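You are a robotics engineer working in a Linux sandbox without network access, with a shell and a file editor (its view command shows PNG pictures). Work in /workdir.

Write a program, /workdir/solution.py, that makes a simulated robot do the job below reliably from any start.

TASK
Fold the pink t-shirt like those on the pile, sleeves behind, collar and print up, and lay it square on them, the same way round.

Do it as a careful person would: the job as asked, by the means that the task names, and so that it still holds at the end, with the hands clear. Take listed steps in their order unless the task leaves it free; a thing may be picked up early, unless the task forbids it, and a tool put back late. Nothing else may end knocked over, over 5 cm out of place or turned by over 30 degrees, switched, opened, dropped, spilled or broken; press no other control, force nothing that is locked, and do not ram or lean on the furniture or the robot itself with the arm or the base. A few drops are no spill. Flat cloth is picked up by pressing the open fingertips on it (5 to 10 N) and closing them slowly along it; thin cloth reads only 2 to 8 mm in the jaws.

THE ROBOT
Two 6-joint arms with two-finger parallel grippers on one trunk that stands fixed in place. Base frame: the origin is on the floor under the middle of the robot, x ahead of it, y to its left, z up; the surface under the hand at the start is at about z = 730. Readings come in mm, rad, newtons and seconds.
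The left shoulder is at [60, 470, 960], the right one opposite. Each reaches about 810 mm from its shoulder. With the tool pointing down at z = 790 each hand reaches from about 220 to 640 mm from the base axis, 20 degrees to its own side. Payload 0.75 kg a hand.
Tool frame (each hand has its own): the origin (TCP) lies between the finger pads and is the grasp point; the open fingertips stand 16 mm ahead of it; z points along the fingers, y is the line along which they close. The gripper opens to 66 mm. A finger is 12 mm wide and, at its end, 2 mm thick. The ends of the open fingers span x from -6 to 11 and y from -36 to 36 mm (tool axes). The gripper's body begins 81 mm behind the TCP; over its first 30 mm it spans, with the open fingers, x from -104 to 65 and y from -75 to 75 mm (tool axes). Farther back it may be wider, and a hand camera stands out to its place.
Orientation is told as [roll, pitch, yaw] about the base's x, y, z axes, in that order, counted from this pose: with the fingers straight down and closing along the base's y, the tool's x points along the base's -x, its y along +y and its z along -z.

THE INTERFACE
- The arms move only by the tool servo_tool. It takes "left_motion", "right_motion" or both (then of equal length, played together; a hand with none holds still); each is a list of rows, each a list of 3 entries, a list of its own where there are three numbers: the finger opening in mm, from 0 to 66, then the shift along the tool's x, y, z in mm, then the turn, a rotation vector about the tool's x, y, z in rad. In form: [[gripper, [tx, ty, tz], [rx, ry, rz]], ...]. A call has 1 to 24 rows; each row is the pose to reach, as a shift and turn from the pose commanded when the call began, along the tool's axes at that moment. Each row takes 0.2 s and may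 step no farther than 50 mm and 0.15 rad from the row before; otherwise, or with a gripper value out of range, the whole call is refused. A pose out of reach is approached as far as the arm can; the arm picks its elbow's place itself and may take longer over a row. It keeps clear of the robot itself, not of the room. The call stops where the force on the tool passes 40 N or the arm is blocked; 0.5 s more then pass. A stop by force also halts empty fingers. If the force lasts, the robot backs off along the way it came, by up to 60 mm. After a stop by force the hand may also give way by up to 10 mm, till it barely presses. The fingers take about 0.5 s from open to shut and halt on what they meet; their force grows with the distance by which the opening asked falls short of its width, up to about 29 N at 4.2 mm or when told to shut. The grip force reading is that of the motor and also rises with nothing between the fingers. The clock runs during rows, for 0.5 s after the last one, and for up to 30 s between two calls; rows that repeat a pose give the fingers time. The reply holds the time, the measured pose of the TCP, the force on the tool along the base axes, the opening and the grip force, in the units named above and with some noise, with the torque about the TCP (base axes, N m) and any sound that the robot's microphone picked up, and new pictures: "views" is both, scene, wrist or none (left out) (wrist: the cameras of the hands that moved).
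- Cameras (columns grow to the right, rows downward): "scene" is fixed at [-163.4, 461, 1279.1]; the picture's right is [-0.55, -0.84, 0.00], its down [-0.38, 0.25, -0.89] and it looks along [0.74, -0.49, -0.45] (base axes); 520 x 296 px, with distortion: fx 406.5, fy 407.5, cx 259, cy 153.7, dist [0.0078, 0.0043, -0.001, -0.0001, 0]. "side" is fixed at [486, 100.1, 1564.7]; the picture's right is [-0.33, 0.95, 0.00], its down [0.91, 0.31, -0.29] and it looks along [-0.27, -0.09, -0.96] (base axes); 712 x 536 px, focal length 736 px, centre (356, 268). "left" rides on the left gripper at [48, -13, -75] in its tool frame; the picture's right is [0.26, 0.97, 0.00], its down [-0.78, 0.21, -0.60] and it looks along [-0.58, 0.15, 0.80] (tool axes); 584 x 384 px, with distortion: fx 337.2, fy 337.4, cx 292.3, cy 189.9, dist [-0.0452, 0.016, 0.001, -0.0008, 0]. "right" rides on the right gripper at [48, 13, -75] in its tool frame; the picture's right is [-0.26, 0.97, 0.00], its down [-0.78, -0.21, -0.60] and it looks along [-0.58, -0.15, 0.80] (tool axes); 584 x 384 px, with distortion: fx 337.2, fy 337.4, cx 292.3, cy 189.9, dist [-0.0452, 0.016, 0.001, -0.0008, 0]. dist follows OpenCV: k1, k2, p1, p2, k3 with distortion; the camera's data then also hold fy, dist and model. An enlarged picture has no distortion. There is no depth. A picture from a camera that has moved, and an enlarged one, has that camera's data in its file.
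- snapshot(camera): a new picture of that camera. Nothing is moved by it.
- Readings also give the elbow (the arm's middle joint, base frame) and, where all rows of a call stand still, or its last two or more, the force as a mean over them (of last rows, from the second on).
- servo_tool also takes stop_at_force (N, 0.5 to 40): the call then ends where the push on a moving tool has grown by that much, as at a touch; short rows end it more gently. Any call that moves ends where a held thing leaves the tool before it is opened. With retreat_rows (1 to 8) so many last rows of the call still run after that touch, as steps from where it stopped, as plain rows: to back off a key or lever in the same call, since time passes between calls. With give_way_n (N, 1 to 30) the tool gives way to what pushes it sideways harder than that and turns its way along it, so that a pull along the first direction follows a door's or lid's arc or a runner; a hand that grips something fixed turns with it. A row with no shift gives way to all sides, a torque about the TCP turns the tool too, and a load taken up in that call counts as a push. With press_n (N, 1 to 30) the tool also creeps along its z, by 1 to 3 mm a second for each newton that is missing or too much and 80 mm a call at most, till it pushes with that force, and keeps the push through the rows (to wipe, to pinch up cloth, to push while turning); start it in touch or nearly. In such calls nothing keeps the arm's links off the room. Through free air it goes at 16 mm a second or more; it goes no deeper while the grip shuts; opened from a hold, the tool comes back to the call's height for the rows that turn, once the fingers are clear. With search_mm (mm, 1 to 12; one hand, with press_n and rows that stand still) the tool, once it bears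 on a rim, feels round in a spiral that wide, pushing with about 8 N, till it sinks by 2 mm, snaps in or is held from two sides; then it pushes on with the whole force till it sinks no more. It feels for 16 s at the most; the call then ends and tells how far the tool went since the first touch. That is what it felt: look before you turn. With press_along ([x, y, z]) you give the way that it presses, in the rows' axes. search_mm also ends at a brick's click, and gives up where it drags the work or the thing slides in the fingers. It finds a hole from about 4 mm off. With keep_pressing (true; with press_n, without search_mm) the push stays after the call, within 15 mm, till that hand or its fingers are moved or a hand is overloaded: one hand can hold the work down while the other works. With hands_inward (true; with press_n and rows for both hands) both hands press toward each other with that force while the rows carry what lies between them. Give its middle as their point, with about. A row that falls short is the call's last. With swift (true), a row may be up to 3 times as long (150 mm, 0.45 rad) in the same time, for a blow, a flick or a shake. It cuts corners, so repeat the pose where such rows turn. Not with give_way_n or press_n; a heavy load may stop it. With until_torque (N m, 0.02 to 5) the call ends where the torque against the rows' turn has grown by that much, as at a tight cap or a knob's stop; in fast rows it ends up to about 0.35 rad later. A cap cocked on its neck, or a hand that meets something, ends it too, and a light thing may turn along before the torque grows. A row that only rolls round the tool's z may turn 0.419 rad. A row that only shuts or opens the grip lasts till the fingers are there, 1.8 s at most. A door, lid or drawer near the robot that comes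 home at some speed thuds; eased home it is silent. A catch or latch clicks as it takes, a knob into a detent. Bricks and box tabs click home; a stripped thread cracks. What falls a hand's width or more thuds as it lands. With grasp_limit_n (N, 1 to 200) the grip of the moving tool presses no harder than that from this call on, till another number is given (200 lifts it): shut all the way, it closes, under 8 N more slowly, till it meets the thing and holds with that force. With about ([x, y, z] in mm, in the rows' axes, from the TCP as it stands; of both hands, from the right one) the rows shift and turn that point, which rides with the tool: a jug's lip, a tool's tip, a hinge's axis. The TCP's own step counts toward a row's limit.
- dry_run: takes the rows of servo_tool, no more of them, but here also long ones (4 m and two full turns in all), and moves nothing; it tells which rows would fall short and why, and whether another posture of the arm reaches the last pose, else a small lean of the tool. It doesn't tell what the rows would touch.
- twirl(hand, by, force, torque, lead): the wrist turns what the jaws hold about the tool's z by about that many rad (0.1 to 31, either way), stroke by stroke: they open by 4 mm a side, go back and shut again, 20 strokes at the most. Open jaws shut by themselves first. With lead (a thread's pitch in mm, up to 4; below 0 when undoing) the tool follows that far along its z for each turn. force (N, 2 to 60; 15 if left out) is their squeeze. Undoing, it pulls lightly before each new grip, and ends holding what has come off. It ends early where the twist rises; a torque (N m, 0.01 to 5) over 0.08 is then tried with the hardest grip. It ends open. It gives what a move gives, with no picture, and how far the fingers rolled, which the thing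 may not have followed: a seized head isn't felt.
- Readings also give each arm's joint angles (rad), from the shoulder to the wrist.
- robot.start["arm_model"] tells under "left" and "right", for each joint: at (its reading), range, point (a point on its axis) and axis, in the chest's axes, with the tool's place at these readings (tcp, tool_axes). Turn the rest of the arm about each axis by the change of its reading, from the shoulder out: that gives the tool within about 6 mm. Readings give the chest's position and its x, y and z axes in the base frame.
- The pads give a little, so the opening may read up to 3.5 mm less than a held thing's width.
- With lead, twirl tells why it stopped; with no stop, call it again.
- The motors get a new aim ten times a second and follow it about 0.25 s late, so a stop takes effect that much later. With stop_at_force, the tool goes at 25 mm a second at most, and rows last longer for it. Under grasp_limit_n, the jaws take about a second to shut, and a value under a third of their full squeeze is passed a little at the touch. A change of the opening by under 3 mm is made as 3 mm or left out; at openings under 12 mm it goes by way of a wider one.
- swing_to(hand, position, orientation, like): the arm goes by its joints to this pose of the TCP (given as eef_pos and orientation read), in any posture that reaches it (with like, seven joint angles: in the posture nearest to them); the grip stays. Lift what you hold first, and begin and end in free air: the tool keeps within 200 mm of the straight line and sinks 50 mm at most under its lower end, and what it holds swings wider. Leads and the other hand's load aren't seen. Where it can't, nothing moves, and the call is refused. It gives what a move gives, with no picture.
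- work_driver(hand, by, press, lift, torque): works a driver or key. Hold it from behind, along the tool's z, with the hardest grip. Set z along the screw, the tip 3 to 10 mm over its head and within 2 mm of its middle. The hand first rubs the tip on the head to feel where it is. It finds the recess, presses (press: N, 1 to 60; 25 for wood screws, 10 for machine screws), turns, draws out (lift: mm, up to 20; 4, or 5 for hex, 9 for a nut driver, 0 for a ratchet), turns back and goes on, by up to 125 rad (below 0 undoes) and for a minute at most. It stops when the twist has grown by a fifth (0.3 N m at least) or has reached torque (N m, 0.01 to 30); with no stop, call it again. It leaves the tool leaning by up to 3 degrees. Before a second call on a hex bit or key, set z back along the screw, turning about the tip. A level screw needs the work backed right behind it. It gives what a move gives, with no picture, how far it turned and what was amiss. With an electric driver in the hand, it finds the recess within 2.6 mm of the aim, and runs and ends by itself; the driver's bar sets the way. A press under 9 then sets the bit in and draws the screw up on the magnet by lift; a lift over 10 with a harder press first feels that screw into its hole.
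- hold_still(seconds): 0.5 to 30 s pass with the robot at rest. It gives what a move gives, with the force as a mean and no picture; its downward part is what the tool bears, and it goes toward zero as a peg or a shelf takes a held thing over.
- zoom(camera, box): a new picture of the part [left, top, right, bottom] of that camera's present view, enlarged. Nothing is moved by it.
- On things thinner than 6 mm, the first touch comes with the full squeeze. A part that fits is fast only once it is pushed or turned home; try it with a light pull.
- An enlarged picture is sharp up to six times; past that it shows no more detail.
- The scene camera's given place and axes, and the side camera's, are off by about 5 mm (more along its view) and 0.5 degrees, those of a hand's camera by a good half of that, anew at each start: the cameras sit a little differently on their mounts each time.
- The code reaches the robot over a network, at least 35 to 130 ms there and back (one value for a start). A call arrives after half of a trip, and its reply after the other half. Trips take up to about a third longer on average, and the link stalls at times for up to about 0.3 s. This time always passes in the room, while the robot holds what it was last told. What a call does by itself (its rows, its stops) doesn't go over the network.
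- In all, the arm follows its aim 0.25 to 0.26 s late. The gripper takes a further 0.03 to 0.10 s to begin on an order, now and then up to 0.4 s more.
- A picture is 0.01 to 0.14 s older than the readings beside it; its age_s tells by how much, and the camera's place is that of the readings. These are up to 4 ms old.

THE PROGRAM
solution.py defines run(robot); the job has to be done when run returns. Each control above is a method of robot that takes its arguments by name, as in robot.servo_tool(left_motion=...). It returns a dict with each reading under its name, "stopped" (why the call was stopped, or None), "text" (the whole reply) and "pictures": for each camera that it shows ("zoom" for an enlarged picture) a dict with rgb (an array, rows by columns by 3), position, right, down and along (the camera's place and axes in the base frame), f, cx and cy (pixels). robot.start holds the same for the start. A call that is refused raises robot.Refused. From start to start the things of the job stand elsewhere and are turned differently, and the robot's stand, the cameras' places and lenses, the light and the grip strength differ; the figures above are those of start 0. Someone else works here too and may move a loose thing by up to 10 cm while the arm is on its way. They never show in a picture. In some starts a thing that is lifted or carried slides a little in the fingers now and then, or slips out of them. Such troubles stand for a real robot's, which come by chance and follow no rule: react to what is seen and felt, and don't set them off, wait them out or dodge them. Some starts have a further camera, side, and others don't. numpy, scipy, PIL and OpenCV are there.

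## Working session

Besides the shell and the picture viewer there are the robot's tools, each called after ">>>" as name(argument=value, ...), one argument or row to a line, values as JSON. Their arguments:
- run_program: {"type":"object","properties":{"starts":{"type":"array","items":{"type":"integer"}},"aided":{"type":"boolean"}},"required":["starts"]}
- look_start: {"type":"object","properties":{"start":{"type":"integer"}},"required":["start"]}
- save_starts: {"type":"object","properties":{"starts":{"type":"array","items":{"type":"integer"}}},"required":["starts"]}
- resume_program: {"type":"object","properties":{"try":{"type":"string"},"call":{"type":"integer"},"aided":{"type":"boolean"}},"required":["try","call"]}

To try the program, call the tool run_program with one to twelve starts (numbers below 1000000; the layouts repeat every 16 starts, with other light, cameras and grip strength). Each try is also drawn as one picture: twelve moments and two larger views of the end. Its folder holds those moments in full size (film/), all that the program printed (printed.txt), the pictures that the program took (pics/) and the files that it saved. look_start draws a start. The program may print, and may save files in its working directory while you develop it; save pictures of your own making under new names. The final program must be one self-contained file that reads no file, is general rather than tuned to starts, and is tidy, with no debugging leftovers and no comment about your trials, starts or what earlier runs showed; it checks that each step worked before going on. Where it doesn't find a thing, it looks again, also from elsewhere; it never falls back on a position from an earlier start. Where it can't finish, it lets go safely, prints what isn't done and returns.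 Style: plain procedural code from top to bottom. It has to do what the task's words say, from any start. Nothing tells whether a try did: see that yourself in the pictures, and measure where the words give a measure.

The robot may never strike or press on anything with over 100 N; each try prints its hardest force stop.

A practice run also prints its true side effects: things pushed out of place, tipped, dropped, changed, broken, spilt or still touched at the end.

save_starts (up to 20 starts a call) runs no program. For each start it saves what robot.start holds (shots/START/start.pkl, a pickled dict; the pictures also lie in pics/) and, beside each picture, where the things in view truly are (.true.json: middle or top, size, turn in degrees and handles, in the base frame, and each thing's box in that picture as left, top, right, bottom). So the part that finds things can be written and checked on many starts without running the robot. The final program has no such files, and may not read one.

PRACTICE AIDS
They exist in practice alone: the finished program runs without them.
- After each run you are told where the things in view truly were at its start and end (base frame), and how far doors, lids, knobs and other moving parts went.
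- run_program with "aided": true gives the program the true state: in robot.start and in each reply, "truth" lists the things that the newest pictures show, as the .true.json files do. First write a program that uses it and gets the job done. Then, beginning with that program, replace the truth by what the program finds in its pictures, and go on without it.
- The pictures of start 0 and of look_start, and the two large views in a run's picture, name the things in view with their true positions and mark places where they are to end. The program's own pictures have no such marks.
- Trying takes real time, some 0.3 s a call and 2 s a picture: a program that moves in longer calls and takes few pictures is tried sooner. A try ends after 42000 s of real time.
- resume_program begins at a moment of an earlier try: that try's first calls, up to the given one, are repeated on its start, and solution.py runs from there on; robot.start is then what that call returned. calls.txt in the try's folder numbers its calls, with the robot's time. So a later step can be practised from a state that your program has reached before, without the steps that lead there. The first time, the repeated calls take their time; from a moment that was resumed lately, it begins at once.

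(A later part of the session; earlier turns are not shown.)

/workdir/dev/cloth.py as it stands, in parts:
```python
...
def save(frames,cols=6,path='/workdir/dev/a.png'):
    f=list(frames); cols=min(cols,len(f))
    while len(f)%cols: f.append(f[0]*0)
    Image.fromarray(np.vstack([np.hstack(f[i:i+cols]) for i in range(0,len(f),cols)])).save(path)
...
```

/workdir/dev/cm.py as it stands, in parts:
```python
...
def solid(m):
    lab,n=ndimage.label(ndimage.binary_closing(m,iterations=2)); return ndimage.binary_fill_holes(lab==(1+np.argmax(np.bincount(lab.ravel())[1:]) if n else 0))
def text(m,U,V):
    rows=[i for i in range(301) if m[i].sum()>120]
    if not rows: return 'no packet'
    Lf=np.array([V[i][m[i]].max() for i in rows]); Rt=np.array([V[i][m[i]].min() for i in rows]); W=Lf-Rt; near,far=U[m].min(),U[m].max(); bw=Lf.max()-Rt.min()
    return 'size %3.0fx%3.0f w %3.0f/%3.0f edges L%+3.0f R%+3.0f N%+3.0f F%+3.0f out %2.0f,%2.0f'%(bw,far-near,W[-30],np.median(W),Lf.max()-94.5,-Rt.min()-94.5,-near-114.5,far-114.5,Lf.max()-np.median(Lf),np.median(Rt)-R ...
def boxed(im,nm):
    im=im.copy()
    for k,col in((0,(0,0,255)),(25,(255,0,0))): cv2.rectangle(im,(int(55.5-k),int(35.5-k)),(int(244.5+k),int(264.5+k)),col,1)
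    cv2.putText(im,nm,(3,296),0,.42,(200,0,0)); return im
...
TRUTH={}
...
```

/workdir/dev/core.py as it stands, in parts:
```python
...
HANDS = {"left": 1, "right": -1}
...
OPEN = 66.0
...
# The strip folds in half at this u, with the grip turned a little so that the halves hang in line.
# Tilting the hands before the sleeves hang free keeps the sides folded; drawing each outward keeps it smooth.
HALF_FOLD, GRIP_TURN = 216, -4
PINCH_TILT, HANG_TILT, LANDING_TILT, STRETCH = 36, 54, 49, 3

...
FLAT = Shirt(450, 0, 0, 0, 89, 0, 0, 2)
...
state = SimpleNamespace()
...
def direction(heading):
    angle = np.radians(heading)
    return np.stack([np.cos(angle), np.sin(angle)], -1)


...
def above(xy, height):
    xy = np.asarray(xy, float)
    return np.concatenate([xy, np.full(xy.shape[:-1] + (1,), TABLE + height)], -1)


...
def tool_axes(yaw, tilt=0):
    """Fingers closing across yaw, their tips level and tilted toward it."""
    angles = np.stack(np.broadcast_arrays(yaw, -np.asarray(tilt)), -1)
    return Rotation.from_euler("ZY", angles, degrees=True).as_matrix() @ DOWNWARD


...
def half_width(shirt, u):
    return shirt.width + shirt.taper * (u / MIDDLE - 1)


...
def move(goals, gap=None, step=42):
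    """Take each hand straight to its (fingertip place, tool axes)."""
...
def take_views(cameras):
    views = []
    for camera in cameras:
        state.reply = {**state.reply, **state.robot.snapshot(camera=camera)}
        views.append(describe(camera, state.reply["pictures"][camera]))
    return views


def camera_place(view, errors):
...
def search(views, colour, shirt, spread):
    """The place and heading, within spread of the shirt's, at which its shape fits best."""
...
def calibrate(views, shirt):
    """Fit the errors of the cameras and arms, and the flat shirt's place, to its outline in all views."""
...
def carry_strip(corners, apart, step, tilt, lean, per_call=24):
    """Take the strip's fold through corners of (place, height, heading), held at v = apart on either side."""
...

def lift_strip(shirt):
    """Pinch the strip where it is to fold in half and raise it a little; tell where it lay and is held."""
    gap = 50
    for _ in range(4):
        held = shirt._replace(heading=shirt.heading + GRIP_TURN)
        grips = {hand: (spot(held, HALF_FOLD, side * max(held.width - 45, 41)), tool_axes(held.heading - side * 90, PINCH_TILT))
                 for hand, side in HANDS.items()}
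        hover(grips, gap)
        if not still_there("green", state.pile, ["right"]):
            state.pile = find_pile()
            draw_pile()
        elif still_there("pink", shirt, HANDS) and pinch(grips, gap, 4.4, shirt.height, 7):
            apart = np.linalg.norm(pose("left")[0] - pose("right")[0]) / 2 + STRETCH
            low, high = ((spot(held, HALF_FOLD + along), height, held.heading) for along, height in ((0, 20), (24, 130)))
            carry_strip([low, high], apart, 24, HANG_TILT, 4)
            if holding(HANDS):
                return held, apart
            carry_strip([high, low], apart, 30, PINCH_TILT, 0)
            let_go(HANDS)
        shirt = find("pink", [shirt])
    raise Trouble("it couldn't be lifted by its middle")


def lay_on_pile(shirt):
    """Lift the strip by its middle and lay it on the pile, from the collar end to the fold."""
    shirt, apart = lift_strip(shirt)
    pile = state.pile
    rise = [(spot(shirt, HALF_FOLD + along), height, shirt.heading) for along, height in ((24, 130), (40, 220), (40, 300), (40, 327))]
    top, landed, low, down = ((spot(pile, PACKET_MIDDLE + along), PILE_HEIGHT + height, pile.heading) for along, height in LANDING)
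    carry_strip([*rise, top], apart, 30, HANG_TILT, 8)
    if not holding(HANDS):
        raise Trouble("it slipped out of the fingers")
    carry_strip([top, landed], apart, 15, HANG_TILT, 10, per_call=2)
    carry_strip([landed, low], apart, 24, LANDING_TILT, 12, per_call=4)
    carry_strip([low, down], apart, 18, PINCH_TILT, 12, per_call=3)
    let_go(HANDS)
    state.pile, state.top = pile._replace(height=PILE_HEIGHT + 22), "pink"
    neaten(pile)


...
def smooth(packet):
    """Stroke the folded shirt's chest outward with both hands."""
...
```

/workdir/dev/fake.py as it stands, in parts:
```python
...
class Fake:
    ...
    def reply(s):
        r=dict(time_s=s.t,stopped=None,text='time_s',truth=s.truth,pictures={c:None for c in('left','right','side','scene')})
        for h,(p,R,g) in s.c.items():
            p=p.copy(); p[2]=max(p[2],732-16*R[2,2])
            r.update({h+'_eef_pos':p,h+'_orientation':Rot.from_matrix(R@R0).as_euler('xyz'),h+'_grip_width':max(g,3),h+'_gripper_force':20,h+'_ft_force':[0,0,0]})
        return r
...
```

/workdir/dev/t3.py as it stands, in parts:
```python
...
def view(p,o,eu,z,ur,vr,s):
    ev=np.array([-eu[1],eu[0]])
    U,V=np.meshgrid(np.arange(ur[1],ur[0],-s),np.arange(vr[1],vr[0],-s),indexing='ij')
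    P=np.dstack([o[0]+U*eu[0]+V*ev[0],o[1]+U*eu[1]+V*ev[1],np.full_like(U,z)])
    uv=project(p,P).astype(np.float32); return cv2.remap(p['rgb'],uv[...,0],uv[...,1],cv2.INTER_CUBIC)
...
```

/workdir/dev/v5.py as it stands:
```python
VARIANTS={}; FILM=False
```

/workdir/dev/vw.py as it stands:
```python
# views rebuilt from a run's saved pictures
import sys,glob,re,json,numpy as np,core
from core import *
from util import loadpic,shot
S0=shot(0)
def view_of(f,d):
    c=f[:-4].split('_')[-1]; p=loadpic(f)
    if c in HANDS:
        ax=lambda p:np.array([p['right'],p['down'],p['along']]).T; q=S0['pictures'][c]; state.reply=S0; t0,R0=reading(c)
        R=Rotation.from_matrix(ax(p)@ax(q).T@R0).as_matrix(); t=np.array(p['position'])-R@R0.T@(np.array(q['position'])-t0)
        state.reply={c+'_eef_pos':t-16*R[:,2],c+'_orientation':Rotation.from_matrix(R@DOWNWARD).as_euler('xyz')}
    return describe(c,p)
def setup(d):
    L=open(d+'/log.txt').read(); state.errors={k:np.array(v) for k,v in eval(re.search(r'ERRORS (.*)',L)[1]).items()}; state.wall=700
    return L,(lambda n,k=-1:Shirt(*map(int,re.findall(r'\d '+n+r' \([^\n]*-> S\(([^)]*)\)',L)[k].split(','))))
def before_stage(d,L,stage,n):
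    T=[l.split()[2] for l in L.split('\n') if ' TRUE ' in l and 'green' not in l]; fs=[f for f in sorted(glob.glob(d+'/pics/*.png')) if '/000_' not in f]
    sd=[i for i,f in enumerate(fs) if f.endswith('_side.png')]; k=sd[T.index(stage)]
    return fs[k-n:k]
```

```bash
cd /workdir/dev; cp core_084.py core.py; python3 - <<'E'
s=open('core.py').read()
def rep(a,b):
    global s
    assert s.count(a)==1,(a,s.count(a)); s=s.replace(a,b)
rep("PINCH_TILT, HANG_TILT, LANDING_TILT, STRETCH = 36, 54, 49, 3","PINCH_TILT, STRETCH = 36, 3")
rep("# Tilting the hands before the sleeves hang free keeps the sides folded; drawing each outward keeps it smooth.","# The hands pinch it tilted inward, and then each draws outward to keep it smooth.")
rep('''def lift_strip(shirt):''','''def hang_tilt(shirt):
    """The hands' inward tilt that keeps the hanging sleeves folded: the wider the shoulders, the more."""
    return np.interp(half_width(shirt, 400), (74, 90), (52, 61))


def lift_strip(shirt):''')
rep("carry_strip([low, high], apart, 24, HANG_TILT, 4)","carry_strip([low, high], apart, 24, hang_tilt(shirt), 4)")
rep("    pile = state.pile\n    rise","    pile, tilt = state.pile, hang_tilt(shirt)\n    rise")
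rep("carry_strip([*rise, top], apart, 30, HANG_TILT, 8)","carry_strip([*rise, top], apart, 30, tilt, 6)")
rep("carry_strip([top, landed], apart, 15, HANG_TILT, 10, per_call=2)","carry_strip([top, landed], apart, 15, tilt, 2, per_call=2)")
rep("carry_strip([landed, low], apart, 24, LANDING_TILT, 12, per_call=4)","carry_strip([landed, low], apart, 24, tilt - 8, -4, per_call=4)")
open('core.py','w').write(s)
E
cp core.py core_086.py; cat core.py tail.py v5.py > ../solution.py; python3 -c "import core"
```

```text
(no output)
```

>>> run_program(
  starts=[130,137,145,169,174,170,131,135,139,161,176,165],
  aided=true,
)

```text
start 130: the program ran to its end; ended at 199 s after 171 calls; force stops 0; side effects: none; picture: runs/086_start130/film.png
truly, at the start (base frame, mm): stencilled pink t-shirt middle [446.0, -35.0, 732.0], its own corners (two of the hem, then the upper outer ends) [[213.0, 130.0, 732.0], [216.0, -203.0, 732.0], [563.0, -286.0, 733.0], [559.0, 218.0, 733.0]], the middle of its top edge [649.0, -33.0, 732.0], 100% lying open; folded green t-shirt middle [422.0, -545.0, 761.0], turned -60.0 degrees; folded yellow t-shirt middle [428.0, -540.0, 740.0], turned -62.0 degrees
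truly, at the end (base frame, mm): stencilled pink t-shirt middle [419.0, -531.0, 787.0], its own corners (two of the hem, then the upper outer ends) [[475.0, -467.0, 776.0], [516.0, -538.0, 775.0], [466.0, -480.0, 792.0], [472.0, -522.0, 775.0]], the middle of its top edge [522.0, -485.0, 780.0], 27% lying open; folded green t-shirt middle [432.0, -530.0, 761.0], turned -60.0 degrees; folded yellow t-shirt middle [440.0, -526.0, 740.0], turned -64.0 degrees
L 2 {}
t 199.2

start 137: the program ran to its end; ended at 180 s after 167 calls; force stops 0; side effects: none; picture: runs/086_start137/film.png
truly, at the start (base frame, mm): stencilled pink t-shirt middle [440.0, 121.0, 732.0], its own corners (two of the hem, then the upper outer ends) [[242.0, 326.0, 732.0], [183.0, -2.0, 732.0], [508.0, -148.0, 733.0], [598.0, 349.0, 733.0]], the middle of its top edge [640.0, 85.0, 732.0], 100% lying open; folded green t-shirt middle [495.0, -423.0, 761.0], turned -115.0 degrees
truly, at the end (base frame, mm): stencilled pink t-shirt middle [476.0, -406.0, 787.0], its own corners (two of the hem, then the upper outer ends) [[552.0, -370.0, 773.0], [536.0, -445.0, 776.0], [543.0, -387.0, 784.0], [533.0, -453.0, 780.0]], the middle of its top edge [592.0, -440.0, 776.0], 28% lying open; folded green t-shirt middle [489.0, -413.0, 761.0], turned -100.0 degrees; folded yellow t-shirt middle [498.0, -414.0, 740.0], turned -104.0 degrees; shut orange tin middle [308.0, -658.0, 740.0], turned -110.0 degrees
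L 9 {}
t 179.6

start 145: the program ran to its end; ended at 179 s after 164 calls; force stops 0; side effects: none; picture: runs/086_start145/film.png
truly, at the start (base frame, mm): stencilled pink t-shirt middle [463.0, 142.0, 732.0], its own corners (two of the hem, then the upper outer ends) [[226.0, 301.0, 732.0], [237.0, -32.0, 732.0], [586.0, -106.0, 733.0], [569.0, 398.0, 733.0]], the middle of its top edge [666.0, 149.0, 732.0], 100% lying open; folded green t-shirt middle [475.0, -313.0, 761.0], turned -61.0 degrees; folded yellow t-shirt middle [481.0, -309.0, 740.0], turned -64.0 degrees
truly, at the end (base frame, mm): stencilled pink t-shirt middle [460.0, -298.0, 788.0], its own corners (two of the hem, then the upper outer ends) [[491.0, -224.0, 773.0], [532.0, -273.0, 775.0], [507.0, -261.0, 801.0], [525.0, -258.0, 785.0]], the middle of its top edge [568.0, -259.0, 773.0], 28% lying open; folded green t-shirt middle [473.0, -305.0, 761.0], turned -58.0 degrees; folded yellow t-shirt middle [479.0, -300.0, 740.0], turned -61.0 degrees; shut orange tin middle [358.0, -608.0, 740.0], turned -110.0 degrees; shut green tin middle [407.0, -675.0, 740.0], turned -85.0 degrees; shut purple tin middle [300.0, -670.0, 740.0], turned -78.0 degrees
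L 1 {}
t 179.2

start 169: the program ran to its end; ended at 192 s after 172 calls; force stops 0; side effects: none; picture: runs/086_start169/film.png
truly, at the start (base frame, mm): stencilled pink t-shirt middle [440.0, 121.0, 732.0], its own corners (two of the hem, then the upper outer ends) [[242.0, 326.0, 732.0], [183.0, -2.0, 732.0], [508.0, -148.0, 733.0], [598.0, 349.0, 733.0]], the middle of its top edge [640.0, 85.0, 732.0], 100% lying open; folded green t-shirt middle [495.0, -423.0, 761.0], turned -115.0 degrees; folded yellow t-shirt middle [504.0, -419.0, 740.0], turned -118.0 degrees
truly, at the end (base frame, mm): stencilled pink t-shirt middle [466.0, -423.0, 787.0], its own corners (two of the hem, then the upper outer ends) [[550.0, -400.0, 774.0], [532.0, -462.0, 774.0], [515.0, -382.0, 786.0], [508.0, -478.0, 791.0]], the middle of its top edge [583.0, -455.0, 781.0], 27% lying open; folded green t-shirt middle [487.0, -433.0, 761.0], turned -102.0 degrees; folded yellow t-shirt middle [496.0, -433.0, 740.0], turned -105.0 degrees; shut orange tin middle [308.0, -658.0, 740.0], turned -110.0 degrees
L 9 {}
t 192.2

start 174: the program ran to its end; ended at 210 s after 196 calls; force stops 0; side effects: none; picture: runs/086_start174/film.png
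truly, at the start (base frame, mm): stencilled pink t-shirt middle [449.0, -34.0, 732.0], its own corners (two of the hem, then the upper outer ends) [[225.0, 142.0, 732.0], [211.0, -191.0, 732.0], [553.0, -291.0, 733.0], [574.0, 213.0, 733.0]], the middle of its top edge [652.0, -43.0, 732.0], 100% lying open; folded green t-shirt middle [383.0, -454.0, 761.0], turned -99.0 degrees; folded yellow t-shirt middle [393.0, -457.0, 740.0], turned -101.0 degrees
truly, at the end (base frame, mm): stencilled pink t-shirt middle [379.0, -434.0, 785.0], its own corners (two of the hem, then the upper outer ends) [[471.0, -403.0, 774.0], [446.0, -497.0, 775.0], [444.0, -395.0, 791.0], [404.0, -462.0, 776.0]], the middle of its top edge [498.0, -460.0, 773.0], 28% lying open; folded green t-shirt middle [391.0, -452.0, 761.0], turned -98.0 degrees; folded yellow t-shirt middle [399.0, -452.0, 740.0], turned -102.0 degrees
L 14 {}
t 210.2

start 170: the program ran to its end; ended at 205 s after 177 calls; force stops 0; side effects: none; picture: runs/086_start170/film.png
truly, at the start (base frame, mm): stencilled pink t-shirt middle [424.0, 167.0, 732.0], its own corners (two of the hem, then the upper outer ends) [[194.0, 335.0, 732.0], [191.0, 2.0, 732.0], [537.0, -86.0, 733.0], [541.0, 418.0, 733.0]], the middle of its top edge [627.0, 166.0, 732.0], 100% lying open; folded green t-shirt middle [399.0, -294.0, 761.0], turned -107.0 degrees; folded yellow t-shirt middle [408.0, -292.0, 740.0], turned -110.0 degrees
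truly, at the end (base frame, mm): stencilled pink t-shirt middle [374.0, -298.0, 786.0], its own corners (two of the hem, then the upper outer ends) [[462.0, -285.0, 779.0], [437.0, -369.0, 777.0], [445.0, -278.0, 793.0], [408.0, -300.0, 782.0]], the middle of its top edge [484.0, -329.0, 777.0], 28% lying open; folded green t-shirt middle [392.0, -300.0, 761.0], turned -103.0 degrees; folded yellow t-shirt middle [403.0, -301.0, 740.0], turned -105.0 degrees; shut orange tin middle [308.0, -608.0, 740.0], turned -110.0 degrees; shut green tin middle [357.0, -675.0, 740.0], turned -85.0 degrees; shut purple tin middle [250.0, -670.0, 740.0], turned -78.0 degrees
L 10 {}
t 205.0

start 131: the program ran to its end; ended at 191 s after 168 calls; force stops 0; side effects: none; picture: runs/086_start131/film.png
truly, at the start (base frame, mm): stencilled pink t-shirt middle [424.0, 12.0, 732.0], its own corners (two of the hem, then the upper outer ends) [[192.0, 177.0, 732.0], [193.0, -156.0, 732.0], [540.0, -240.0, 733.0], [537.0, 265.0, 733.0]], the middle of its top edge [627.0, 13.0, 732.0], 100% lying open; folded green t-shirt middle [439.0, -446.0, 761.0], turned -109.0 degrees; folded yellow t-shirt middle [449.0, -443.0, 740.0], turned -112.0 degrees
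truly, at the end (base frame, mm): stencilled pink t-shirt middle [437.0, -429.0, 785.0], its own corners (two of the hem, then the upper outer ends) [[516.0, -441.0, 776.0], [492.0, -478.0, 775.0], [517.0, -425.0, 788.0], [480.0, -467.0, 788.0]], the middle of its top edge [544.0, -465.0, 773.0], 27% lying open; folded green t-shirt middle [443.0, -441.0, 761.0], turned -106.0 degrees; folded yellow t-shirt middle [454.0, -439.0, 740.0], turned -109.0 degrees
L 3 {}
t 190.7

start 135: the program ran to its end; ended at 177 s after 161 calls; force stops 0; side effects: none; picture: runs/086_start135/film.png
truly, at the start (base frame, mm): stencilled pink t-shirt middle [463.0, 129.0, 732.0], its own corners (two of the hem, then the upper outer ends) [[204.0, 248.0, 732.0], [268.0, -79.0, 732.0], [624.0, -96.0, 732.0], [527.0, 399.0, 733.0]], the middle of its top edge [662.0, 169.0, 732.0], 100% lying open; folded green t-shirt middle [440.0, -347.0, 761.0], turned -86.0 degrees; folded yellow t-shirt middle [452.0, -340.0, 740.0], turned -89.0 degrees
truly, at the end (base frame, mm): stencilled pink t-shirt middle [420.0, -340.0, 787.0], its own corners (two of the hem, then the upper outer ends) [[509.0, -295.0, 780.0], [505.0, -369.0, 779.0], [468.0, -283.0, 792.0], [451.0, -348.0, 786.0]], the middle of its top edge [538.0, -341.0, 773.0], 27% lying open; folded green t-shirt middle [439.0, -336.0, 761.0], turned -86.0 degrees; folded yellow t-shirt middle [451.0, -332.0, 740.0], turned -89.0 degrees; shut orange tin middle [308.0, -608.0, 740.0], turned -110.0 degrees; shut green tin middle [357.0, -675.0, 740.0], turned -85.0 degrees; shut purple tin middle [250.0, -670.0, 740.0], turned -78.0 degrees
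L 7 {}
t 176.4

start 139: the program ran to its end; ended at 201 s after 189 calls; force stops 0; side effects: none; picture: runs/086_start139/film.png
truly, at the start (base frame, mm): stencilled pink t-shirt middle [464.0, -64.0, 732.0], its own corners (two of the hem, then the upper outer ends) [[233.0, 103.0, 732.0], [232.0, -230.0, 732.0], [579.0, -316.0, 733.0], [579.0, 188.0, 733.0]], the middle of its top edge [667.0, -64.0, 732.0], 100% lying open; folded green t-shirt middle [453.0, -517.0, 761.0], turned -89.0 degrees; folded yellow t-shirt middle [463.0, -514.0, 740.0], turned -92.0 degrees
truly, at the end (base frame, mm): stencilled pink t-shirt middle [445.0, -495.0, 788.0], its own corners (two of the hem, then the upper outer ends) [[517.0, -480.0, 774.0], [524.0, -550.0, 773.0], [487.0, -460.0, 792.0], [486.0, -536.0, 780.0]], the middle of its top edge [559.0, -493.0, 775.0], 26% lying open; folded green t-shirt middle [460.0, -505.0, 761.0], turned -89.0 degrees; folded yellow t-shirt middle [470.0, -502.0, 740.0], turned -92.0 degrees
L 11 {}
t 200.7

start 161: the program ran to its end; ended at 183 s after 166 calls; force stops 0; side effects: none; picture: runs/086_start161/film.png
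truly, at the start (base frame, mm): stencilled pink t-shirt middle [463.0, 142.0, 732.0], its own corners (two of the hem, then the upper outer ends) [[226.0, 301.0, 732.0], [237.0, -32.0, 732.0], [586.0, -106.0, 733.0], [569.0, 398.0, 733.0]], the middle of its top edge [666.0, 149.0, 732.0], 100% lying open; folded green t-shirt middle [475.0, -313.0, 761.0], turned -61.0 degrees; folded yellow t-shirt middle [481.0, -309.0, 740.0], turned -64.0 degrees
truly, at the end (base frame, mm): stencilled pink t-shirt middle [464.0, -309.0, 789.0], its own corners (two of the hem, then the upper outer ends) [[492.0, -233.0, 773.0], [541.0, -295.0, 779.0], [489.0, -240.0, 789.0], [500.0, -293.0, 773.0]], the middle of its top edge [573.0, -266.0, 774.0], 27% lying open; folded green t-shirt middle [475.0, -307.0, 761.0], turned -59.0 degrees; folded yellow t-shirt middle [479.0, -301.0, 740.0], turned -62.0 degrees; shut orange tin middle [358.0, -608.0, 740.0], turned -110.0 degrees; shut green tin middle [407.0, -675.0, 740.0], turned -85.0 degrees; shut purple tin middle [300.0, -670.0, 740.0], turned -78.0 degrees
L 1 {}
t 182.5

start 176: the program ran to its end; ended at 191 s after 164 calls; force stops 0; side effects: none; picture: runs/086_start176/film.png
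truly, at the start (base frame, mm): stencilled pink t-shirt middle [451.0, 90.0, 732.0], its own corners (two of the hem, then the upper outer ends) [[248.0, 291.0, 732.0], [196.0, -38.0, 732.0], [525.0, -177.0, 733.0], [604.0, 322.0, 733.0]], the middle of its top edge [651.0, 59.0, 732.0], 100% lying open; folded green t-shirt middle [438.0, -336.0, 761.0], turned -99.0 degrees; folded yellow t-shirt middle [448.0, -339.0, 740.0], turned -101.0 degrees
truly, at the end (base frame, mm): stencilled pink t-shirt middle [421.0, -330.0, 788.0], its own corners (two of the hem, then the upper outer ends) [[520.0, -293.0, 782.0], [501.0, -405.0, 773.0], [472.0, -283.0, 799.0], [457.0, -346.0, 779.0]], the middle of its top edge [530.0, -328.0, 773.0], 27% lying open; folded green t-shirt middle [435.0, -331.0, 761.0], turned -90.0 degrees; folded yellow t-shirt middle [446.0, -330.0, 740.0], turned -94.0 degrees; shut orange tin middle [308.0, -608.0, 740.0], turned -110.0 degrees; shut green tin middle [357.0, -675.0, 740.0], turned -85.0 degrees; shut purple tin middle [250.0, -670.0, 740.0], turned -78.0 degrees
L 0 {}
t 191.1

start 165: the program ran to its end; ended at 202 s after 181 calls; force stops 0; side effects: none; picture: runs/086_start165/film.png
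truly, at the start (base frame, mm): stencilled pink t-shirt middle [497.0, -88.0, 732.0], its own corners (two of the hem, then the upper outer ends) [[298.0, 116.0, 732.0], [240.0, -212.0, 732.0], [567.0, -356.0, 733.0], [653.0, 141.0, 733.0]], the middle of its top edge [697.0, -123.0, 732.0], 100% lying open; folded green t-shirt middle [502.0, -547.0, 761.0], turned -69.0 degrees; folded yellow t-shirt middle [511.0, -538.0, 740.0], turned -72.0 degrees
truly, at the end (base frame, mm): stencilled pink t-shirt middle [497.0, -548.0, 788.0], its own corners (two of the hem, then the upper outer ends) [[578.0, -496.0, 777.0], [569.0, -545.0, 774.0], [529.0, -499.0, 797.0], [528.0, -566.0, 784.0]], the middle of its top edge [602.0, -515.0, 773.0], 26% lying open; folded green t-shirt middle [511.0, -541.0, 761.0], turned -70.0 degrees; folded yellow t-shirt middle [520.0, -532.0, 740.0], turned -72.0 degrees
L 5 {}
t 202.3
```

```bash
cd /workdir/dev; cp core_084.py ../solution.py; rm -f a.png; OMP_NUM_THREADS=1 python3 ad.py 086 | sed 's/ L [0-9 ]*R [0-9 ]*|/ |/'; python3 me.py 086 stand_clear:0
```

```text
086_130 w 85 t +1 | W206 L+20 R -4 out 17, 4 own 204 15, 3
086_131 w 85 t -2 | W213 L+24 R +0 out 19, 6 own 213 19, 6
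086_135 w 84 t -9 | W187 L -6 R +4 out  5, 3 own 185  3, 2
086_137 w 82 t -4 | W205 L+16 R -0 out 15, 7 own 201 16, 3
086_139 w 75 t -2 | W205 L+12 R +4 out 20,18 own 203 16,23
086_145 w 88 t +3 | W214 L+20 R +4 out 10, 6 own 214 10, 6
086_161 w 80 t -1 | W193 L -0 R +4 out  6, 9 own 193  3,11
086_165 w 85 t -4 | W182 L -8 R +2 out  4, 2 own 183  5, 4
086_169 w 85 t -5 | W193 L +8 R -4 out  5, 5 own 190  5, 3
086_170 w 84 t -9 | W200 L -2 R+12 out  3, 8 own 200  4, 7
086_174 w 85 t -4 | W204 L+14 R +2 out  7, 8 own 205  9, 7
086_176 w 86 t -3 | W198 L +2 R +6 out  7, 5 own 199  9, 4
086_130  size 197x227 w 169/186/196 edges L +4 R +4 N +2 F -4 out  6, 4 fill 0.86 neck 100, -6 h39 
086_131  size 207x222 w 179/189/206 edges L+22 R -4 N +0 F -8 out  9, 9 fill 0.85 neck 103,  4 h41 
086_135  size 186x230 w 171/179/186 edges L-10 R +6 N+10 F-10 out  2, 5 fill 0.90 neck  98,-11 h37 
086_137  size 193x243 w 167/183/192 edges L +6 R -2 N +0 F+14 out  8, 2 fill 0.87 neck 106, -9 h40 
086_139  size 200x243 w 162/168/198 edges L +6 R +6 N +8 F +6 out 11,16 fill 0.78 neck  98, 11 h48 
086_145  size 208x223 w 183/191/204 edges L+20 R -0 N -6 F -0 out  9, 9 fill 0.86 neck 104,-13 h54 
086_161  size 184x244 w 170/176/184 edges L-10 R +6 N +4 F+12 out  6, 3 fill 0.89 neck 106,-16 h47 
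086_165  size 179x221 w 176/176/179 edges L-14 R +4 N -8 F -0 out  1, 2 fill 0.91 neck  94, -7 h43 
086_169  size 192x231 w 176/184/190 edges L+10 R -6 N+14 F-12 out  5, 3 fill 0.89 neck  99, -2 h39 
086_170  size 202x226 w 155/189/198 edges L +6 R +8 N -2 F -2 out  5, 7 fill 0.84 neck  96, -7 h37 CUT 
086_174  size 194x229 w 182/181/193 edges L+16 R-12 N -4 F +4 out  5,10 fill 0.85 neck 107,  7 h45 CUT 
086_176  size 189x224 w 149/170/188 edges L +0 R -0 N +0 F -6 out  3,15 fill 0.85 neck  95,  2 h42 CUT 
```

View /workdir/dev/a.png

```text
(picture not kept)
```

```bash
cd /workdir/dev; cp core_084.py core.py; tail -2 ../runs/085_start169/calls.txt | cut -c1-120; cat > nd.py <<'E'
# nd.py RUN_startN -> a program that only photographs the end state from straight above each side of the pile
from cm import *
d='/workdir/runs/'+sys.argv[1]; fs=[f for f in sorted(glob.glob(d+'/pics/*.png')) if '/000_' not in f]
state.wall=700; state.errors={"left": np.zeros(15), "right": np.zeros(15), "scene": np.zeros(6)}
V=[view_of(f,d) for f in fs[:10]]; calibrate(V[3:],search(V[3:],'pink',search(V[:3],'pink',FLAT,45),12))
open('../solution.py','w').write(open('core.py').read()+'''
import pickle
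ERR=%r; X,Y,H=%r
def run(robot):
    state.robot,state.reply,state.wall=robot,robot.start,700; state.gap=dict.fromkeys(HANDS,OPEN); state.errors={k:np.array(v) for k,v in ERR.items()}
    out=[]
    for v in (105,-105):
        tool=tool_axes(H+90,-25); cam=above(np.array([X,Y])+v*direction(H+180),385)
        move({'right':(cam-tool@[48,13,-91],tool)}); view=take_views(['right'])[0]
        out.append((np.array(state.reply['pictures']['right']['rgb'],np.uint8),state.reply['pictures']['right'].get('dist'),view.lens,camera_place(view,state.errors),view.colours['pink']))
    pickle.dump((out,(X,Y,H+90)),open('nadir.pkl','wb'))
'''%({k:v.tolist() for k,v in state.errors.items()},TRUTH[sys.argv[1].split('start')[1]]))
E
cat > nm.py <<'E'
# nm.py RUNS -> measures from the two views straight above the sides, joined on the print
from own import *
ims=[]
for d in [d for r in sys.argv[1].split(',') for d in glob.glob(f'/workdir/runs/{r}_*')]:
    out,fr=pickle.load(open(d+'/nadir.pkl','rb')); U,V=np.meshgrid(np.arange(150,-151,-1.),np.arange(150,-151,-1.),indexing='ij')
    def pl(k,du=0,dv=0,z=786):
        rgb,dist,lens,(pos,ax),m=out[k]; xy=np.array(fr[:2])+(U+du)[...,None]*direction(fr[2])+(V+dv)[...,None]*direction(fr[2]+90)
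        P=(np.dstack([xy,0*U+z])-pos)@ax@lens.T; X,Y=(P[...,0]/P[...,2]).astype('f4'),(P[...,1]/P[...,2]).astype('f4')
        return cv2.remap(cv2.undistort(rgb,lens,np.array(dist,float)),X,Y,1),cv2.remap(m.astype('f4'),X,Y,1)>.5
    g=lambda im:im[...,1].astype('f4')
    s=cv2.matchTemplate(g(pl(1)[0])[100:260,70:230],g(pl(0)[0])[125:235,95:205],cv2.TM_CCOEFF_NORMED); i,j=np.unravel_index(s.argmax(),s.shape); du,dv=25-i,25-j
    (a,ma),(b,mb)=pl(0,-du/2,-dv/2),pl(1,du/2,dv/2); m=solid(np.where(V>0,ma,mb))
    cams=[((o[3][0][:2]-fr[:2])@direction(fr[2]+90)).round() for o in out]
    n=d.split('start')[1]; print(n,cm.text(m,U,V),'| join',du,dv,'%.2f'%s.max(),'cams',*cams); ims.append(boxed(np.where((V>0)[...,None],a,b),n))
Image.fromarray(np.hstack(ims)).save('a.png')
E
OMP_NUM_THREADS=1 python3 nd.py 085_start169; tail -9 ../solution.py | cut -c1-100 | head -3
```

```text
157 194.3 s snapshot
158 198.3 s servo_tool
ERR={'left': [0.19957400980519857, -0.11093559036452669, 0.034775187370237284, -0.000592790444832072
def run(robot):
    state.robot,state.reply,state.wall=robot,robot.start,700; state.gap=dict.fromkeys(HANDS,OPEN); s
```

>>> resume_program(
  try="085_start169",
  call=158,
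)

```text
start 169: the program ran to its end; ended at 204 s after 4 calls; force stops 0; side effects: none; picture: runs/087_start169/film.png
truly, at the start (base frame, mm): stencilled pink t-shirt middle [440.0, 121.0, 732.0], its own corners (two of the hem, then the upper outer ends) [[242.0, 326.0, 732.0], [183.0, -2.0, 732.0], [508.0, -148.0, 733.0], [598.0, 349.0, 733.0]], the middle of its top edge [640.0, 85.0, 732.0], 100% lying open; folded green t-shirt middle [495.0, -423.0, 761.0], turned -115.0 degrees; folded yellow t-shirt middle [504.0, -419.0, 740.0], turned -118.0 degrees
truly, at the end (base frame, mm): stencilled pink t-shirt middle [474.0, -421.0, 786.0], its own corners (two of the hem, then the upper outer ends) [[557.0, -411.0, 781.0], [537.0, -476.0, 777.0], [544.0, -415.0, 786.0], [511.0, -442.0, 776.0]], the middle of its top edge [583.0, -445.0, 779.0], 28% lying open; folded green t-shirt middle [488.0, -430.0, 761.0], turned -102.0 degrees; folded yellow t-shirt middle [499.0, -431.0, 740.0], turned -105.0 degrees; shut orange tin middle [308.0, -658.0, 740.0], turned -110.0 degrees; shut green tin middle [357.0, -725.0, 740.0], turned -85.0 degrees; shut purple tin middle [250.0, -720.0, 740.0], turned -78.0 degrees
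```

```bash
cd /workdir/dev; OMP_NUM_THREADS=1 python3 nm.py 087; OMP_NUM_THREADS=1 python3 nd.py 085_start174
```

```text
169 size 203x201 edges L +4 R+10 N-22 F -6 out  4,10 ; own -12° 209x176 out 11, 5 fill 0.80 | join 25 -9 0.41 cams 104.0 -105.0
```

>>> resume_program(
  try="085_start174",
  call=154,
)

```text
start 174: the program ran to its end; ended at 187 s after 4 calls; force stops 0; side effects: none; picture: runs/088_start174/film.png
truly, at the start (base frame, mm): stencilled pink t-shirt middle [449.0, -34.0, 732.0], its own corners (two of the hem, then the upper outer ends) [[225.0, 142.0, 732.0], [211.0, -191.0, 732.0], [553.0, -291.0, 733.0], [574.0, 213.0, 733.0]], the middle of its top edge [652.0, -43.0, 732.0], 100% lying open; folded green t-shirt middle [383.0, -454.0, 761.0], turned -99.0 degrees; folded yellow t-shirt middle [393.0, -457.0, 740.0], turned -101.0 degrees
truly, at the end (base frame, mm): stencilled pink t-shirt middle [384.0, -439.0, 788.0], its own corners (two of the hem, then the upper outer ends) [[464.0, -424.0, 775.0], [439.0, -483.0, 777.0], [454.0, -439.0, 784.0], [425.0, -476.0, 782.0]], the middle of its top edge [494.0, -463.0, 773.0], 27% lying open; folded green t-shirt middle [390.0, -451.0, 761.0], turned -98.0 degrees; folded yellow t-shirt middle [399.0, -451.0, 740.0], turned -102.0 degrees; shut orange tin middle [358.0, -758.0, 740.0], turned -110.0 degrees; shut green tin middle [407.0, -825.0, 740.0], turned -85.0 degrees; shut purple tin middle [300.0, -820.0, 740.0], turned -78.0 degrees
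```

```bash
cd /workdir/dev; OMP_NUM_THREADS=1 python3 nd.py 085_start170
```

```text
(no output)
```

>>> resume_program(
  try="085_start170",
  call=151,
)

```text
start 170: the program ran to its end; ended at 184 s after 4 calls; force stops 0; side effects: none; picture: runs/089_start170/film.png
truly, at the start (base frame, mm): stencilled pink t-shirt middle [424.0, 167.0, 732.0], its own corners (two of the hem, then the upper outer ends) [[194.0, 335.0, 732.0], [191.0, 2.0, 732.0], [537.0, -86.0, 733.0], [541.0, 418.0, 733.0]], the middle of its top edge [627.0, 166.0, 732.0], 100% lying open; folded green t-shirt middle [399.0, -294.0, 761.0], turned -107.0 degrees; folded yellow t-shirt middle [408.0, -292.0, 740.0], turned -110.0 degrees
truly, at the end (base frame, mm): stencilled pink t-shirt middle [378.0, -297.0, 785.0], its own corners (two of the hem, then the upper outer ends) [[465.0, -265.0, 776.0], [453.0, -366.0, 776.0], [438.0, -254.0, 786.0], [428.0, -310.0, 782.0]], the middle of its top edge [485.0, -335.0, 773.0], 28% lying open; folded green t-shirt middle [388.0, -298.0, 761.0], turned -103.0 degrees; folded yellow t-shirt middle [398.0, -299.0, 740.0], turned -105.0 degrees; shut orange tin middle [308.0, -608.0, 740.0], turned -110.0 degrees; shut green tin middle [357.0, -675.0, 740.0], turned -85.0 degrees; shut purple tin middle [250.0, -670.0, 740.0], turned -78.0 degrees
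```

```bash
cd /workdir/dev; cp core_084.py ../solution.py; rm -f a.png; OMP_NUM_THREADS=1 python3 nm.py 087,088,089
```

```text
169 size 203x201 edges L +4 R+10 N-22 F -6 out  4,10 ; own -12° 209x176 out 11, 5 fill 0.80 | join 25 -9 0.41 cams 104.0 -105.0
174 size 222x223 edges L+20 R+14 N-14 F +8 out  4,15 ; own  -2° 221x221 out  5,12 fill 0.74 | join 0 18 0.42 cams 103.0 -106.0
170 size 214x231 edges L+18 R +8 N -8 F+10 out 14, 3 ; own  +0° 214x231 out 13, 4 fill 0.73 | join -1 12 0.53 cams 100.0 -101.0
```

View /workdir/dev/a.png

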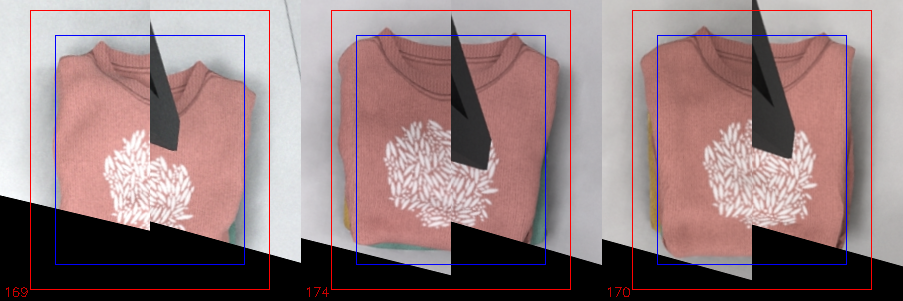

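```bash
cd /workdir/dev; python3 - <<'E'
s=open('nm.py').read()
a=s.index("    s=cv2.matchTemplate"); b=s.index("Image.fromarray")
s=s[:a]+'''    hp=lambda im:g(im)-cv2.GaussianBlur(g(im),(0,0),4)
    s=cv2.matchTemplate(hp(pl(1,z=780)[0])[20:115,65:155],hp(pl(0,z=780)[0])[35:100,80:140],cv2.TM_CCOEFF_NORMED); i,j=np.unravel_index(s.argmax(),s.shape)
    n=d.split('start')[1]
    for du,dv in((0,0),(15-i,15-j)):
        (a,ma),(b,mb)=pl(0,-du/2,-dv/2,780),pl(1,du/2,dv/2,780)
        Lf=np.array([V[r][ma[r]].max() for r in range(301) if ma[r,:150].sum()>55]); Rt=np.array([V[r][mb[r]].min() for r in range(301) if mb[r,150:].sum()>45])
        print(n,'join',du,dv,'%.2f'%s.max(),'W %.0f L%+.0f R%+.0f out %.0f,%.0f rows'%(Lf.max()-Rt.min(),Lf.max()-94.5,-Rt.min()-94.5,Lf.max()-np.median(Lf),np.median(Rt)-Rt.min()),len(Lf),len(Rt))
    ims+=[boxed(pl(0,z=780)[0],n+' L'),boxed(pl(1,z=780)[0],n+' R')]
'''+s[b:]
open('nm.py','w').write(s)
E
rm -f a.png; OMP_NUM_THREADS=1 python3 nm.py 087,088,089
```

```text
169 join 0 0 0.06 W 212 L+8 R+16 out 4,10 rows 160 160
169 join 15 10 0.06 W 222 L+12 R+20 out 4,10 rows 161 159
174 join 0 0 0.16 W 204 L+10 R+4 out 4,15 rows 206 192
174 join 7 15 0.16 W 219 L+18 R+12 out 5,14 rows 208 192
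170 join 0 0 0.16 W 202 L+12 R+2 out 15,3 rows 221 199
170 join -9 1 0.16 W 203 L+12 R+2 out 14,4 rows 221 199
```

View /workdir/dev/a.png

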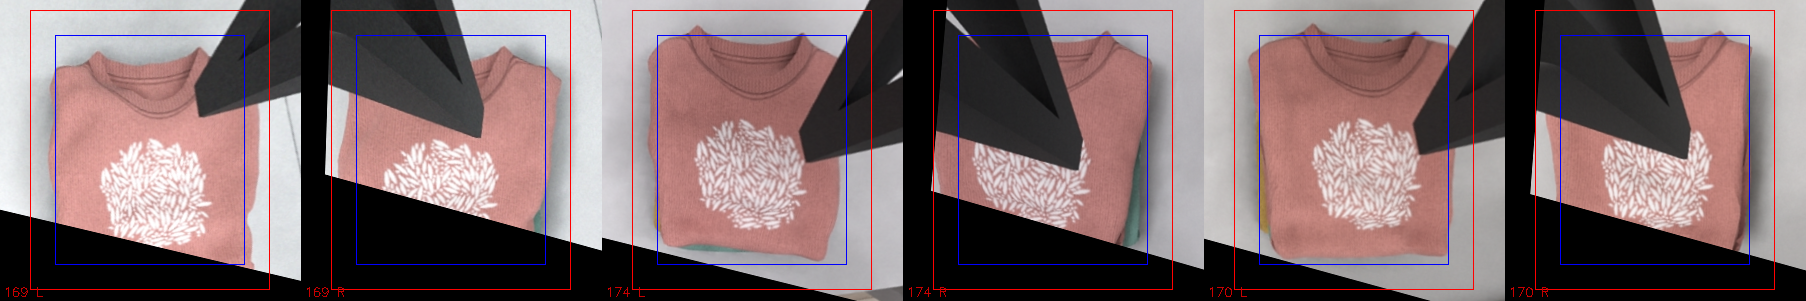

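```bash
cd /workdir; cmp solution.py dev/core_084.py && python3 - <<'E'
import ast,re
s=open('solution.py').read(); t=ast.parse(s)
names=[n.name for n in t.body if isinstance(n,(ast.FunctionDef,ast.ClassDef))]+[x.id for n in t.body if isinstance(n,ast.Assign) for g in n.targets for x in ast.walk(g) if isinstance(x,ast.Name)]
print('used once:',[n for n in names if len(re.findall(r'\b'+n+r'\b',s))<2]); print('longest line',max(map(len,s.split('\n'))),'open(' in s.replace('_open(',''),len(s.split('\n')))
E
grep -n "#" solution.py | grep -v -- "-----" | cut -c1-150; grep -n "print(" solution.py; sed -n '/^def lay_on_pile/,/^def square_up/p' solution.py
```

```text
used once: ['run']
longest line 141 False 933
26:# Corners of the gripper, from the fingertips in tool axes.
32:# Likely errors of a camera (place, turn) and of its arm (place, joint angles).
36:# The shirt's outline, running on past the hem, and the middle and radius of its print.
48:# For each side fold: the line's v at the hem and at the shoulder, and the hands' way from
49:# their highest point back to it, as (inward, upward). The second stays tauter, to spare the first.
53:# The fingers lean inward on the way up and down, which keeps the hanging flap from curling.
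56:# The strip folds in half at this u, with the grip turned a little so that the halves hang in line.
57:# Tilting the hands before the sleeves hang free keeps the sides folded; drawing each outward keeps it smooth.
61:# That fold's way down onto the pile, from the middle of its top, as (toward the collar, upward).
64:# Where the strip and the pile lie for that step.
68:# A shirt lies with (MIDDLE, 0) at (x, y) and shows from u = start on. Of its sides, none, the left
69:# or both are folded, at v = width there and at v = width + taper at the collar.
932:            print("%s: %s." % (failure, trouble))
def lay_on_pile(shirt):
    """Lift the strip by its middle and lay it on the pile, from the collar end to the fold."""
    shirt, apart = lift_strip(shirt)
    pile = state.pile
    rise = [(spot(shirt, HALF_FOLD + along), height, shirt.heading) for along, height in ((24, 130), (40, 220), (40, 300), (40, 327))]
    top, landed, low, down = ((spot(pile, PACKET_MIDDLE + along), PILE_HEIGHT + height, pile.heading) for along, height in LANDING)
    carry_strip([*rise, top], apart, 30, HANG_TILT, 8)
    if not holding(HANDS):
        raise Trouble("it slipped out of the fingers")
    carry_strip([top, landed], apart, 15, HANG_TILT, 10, per_call=2)
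    carry_strip([landed, low], apart, 24, LANDING_TILT, 12, per_call=4)
    carry_strip([low, down], apart, 18, PINCH_TILT, 12, per_call=3)
    let_go(HANDS)
    state.pile, state.top = pile._replace(height=PILE_HEIGHT + 22), "pink"
    neaten(pile)


def square_up(pile):
```

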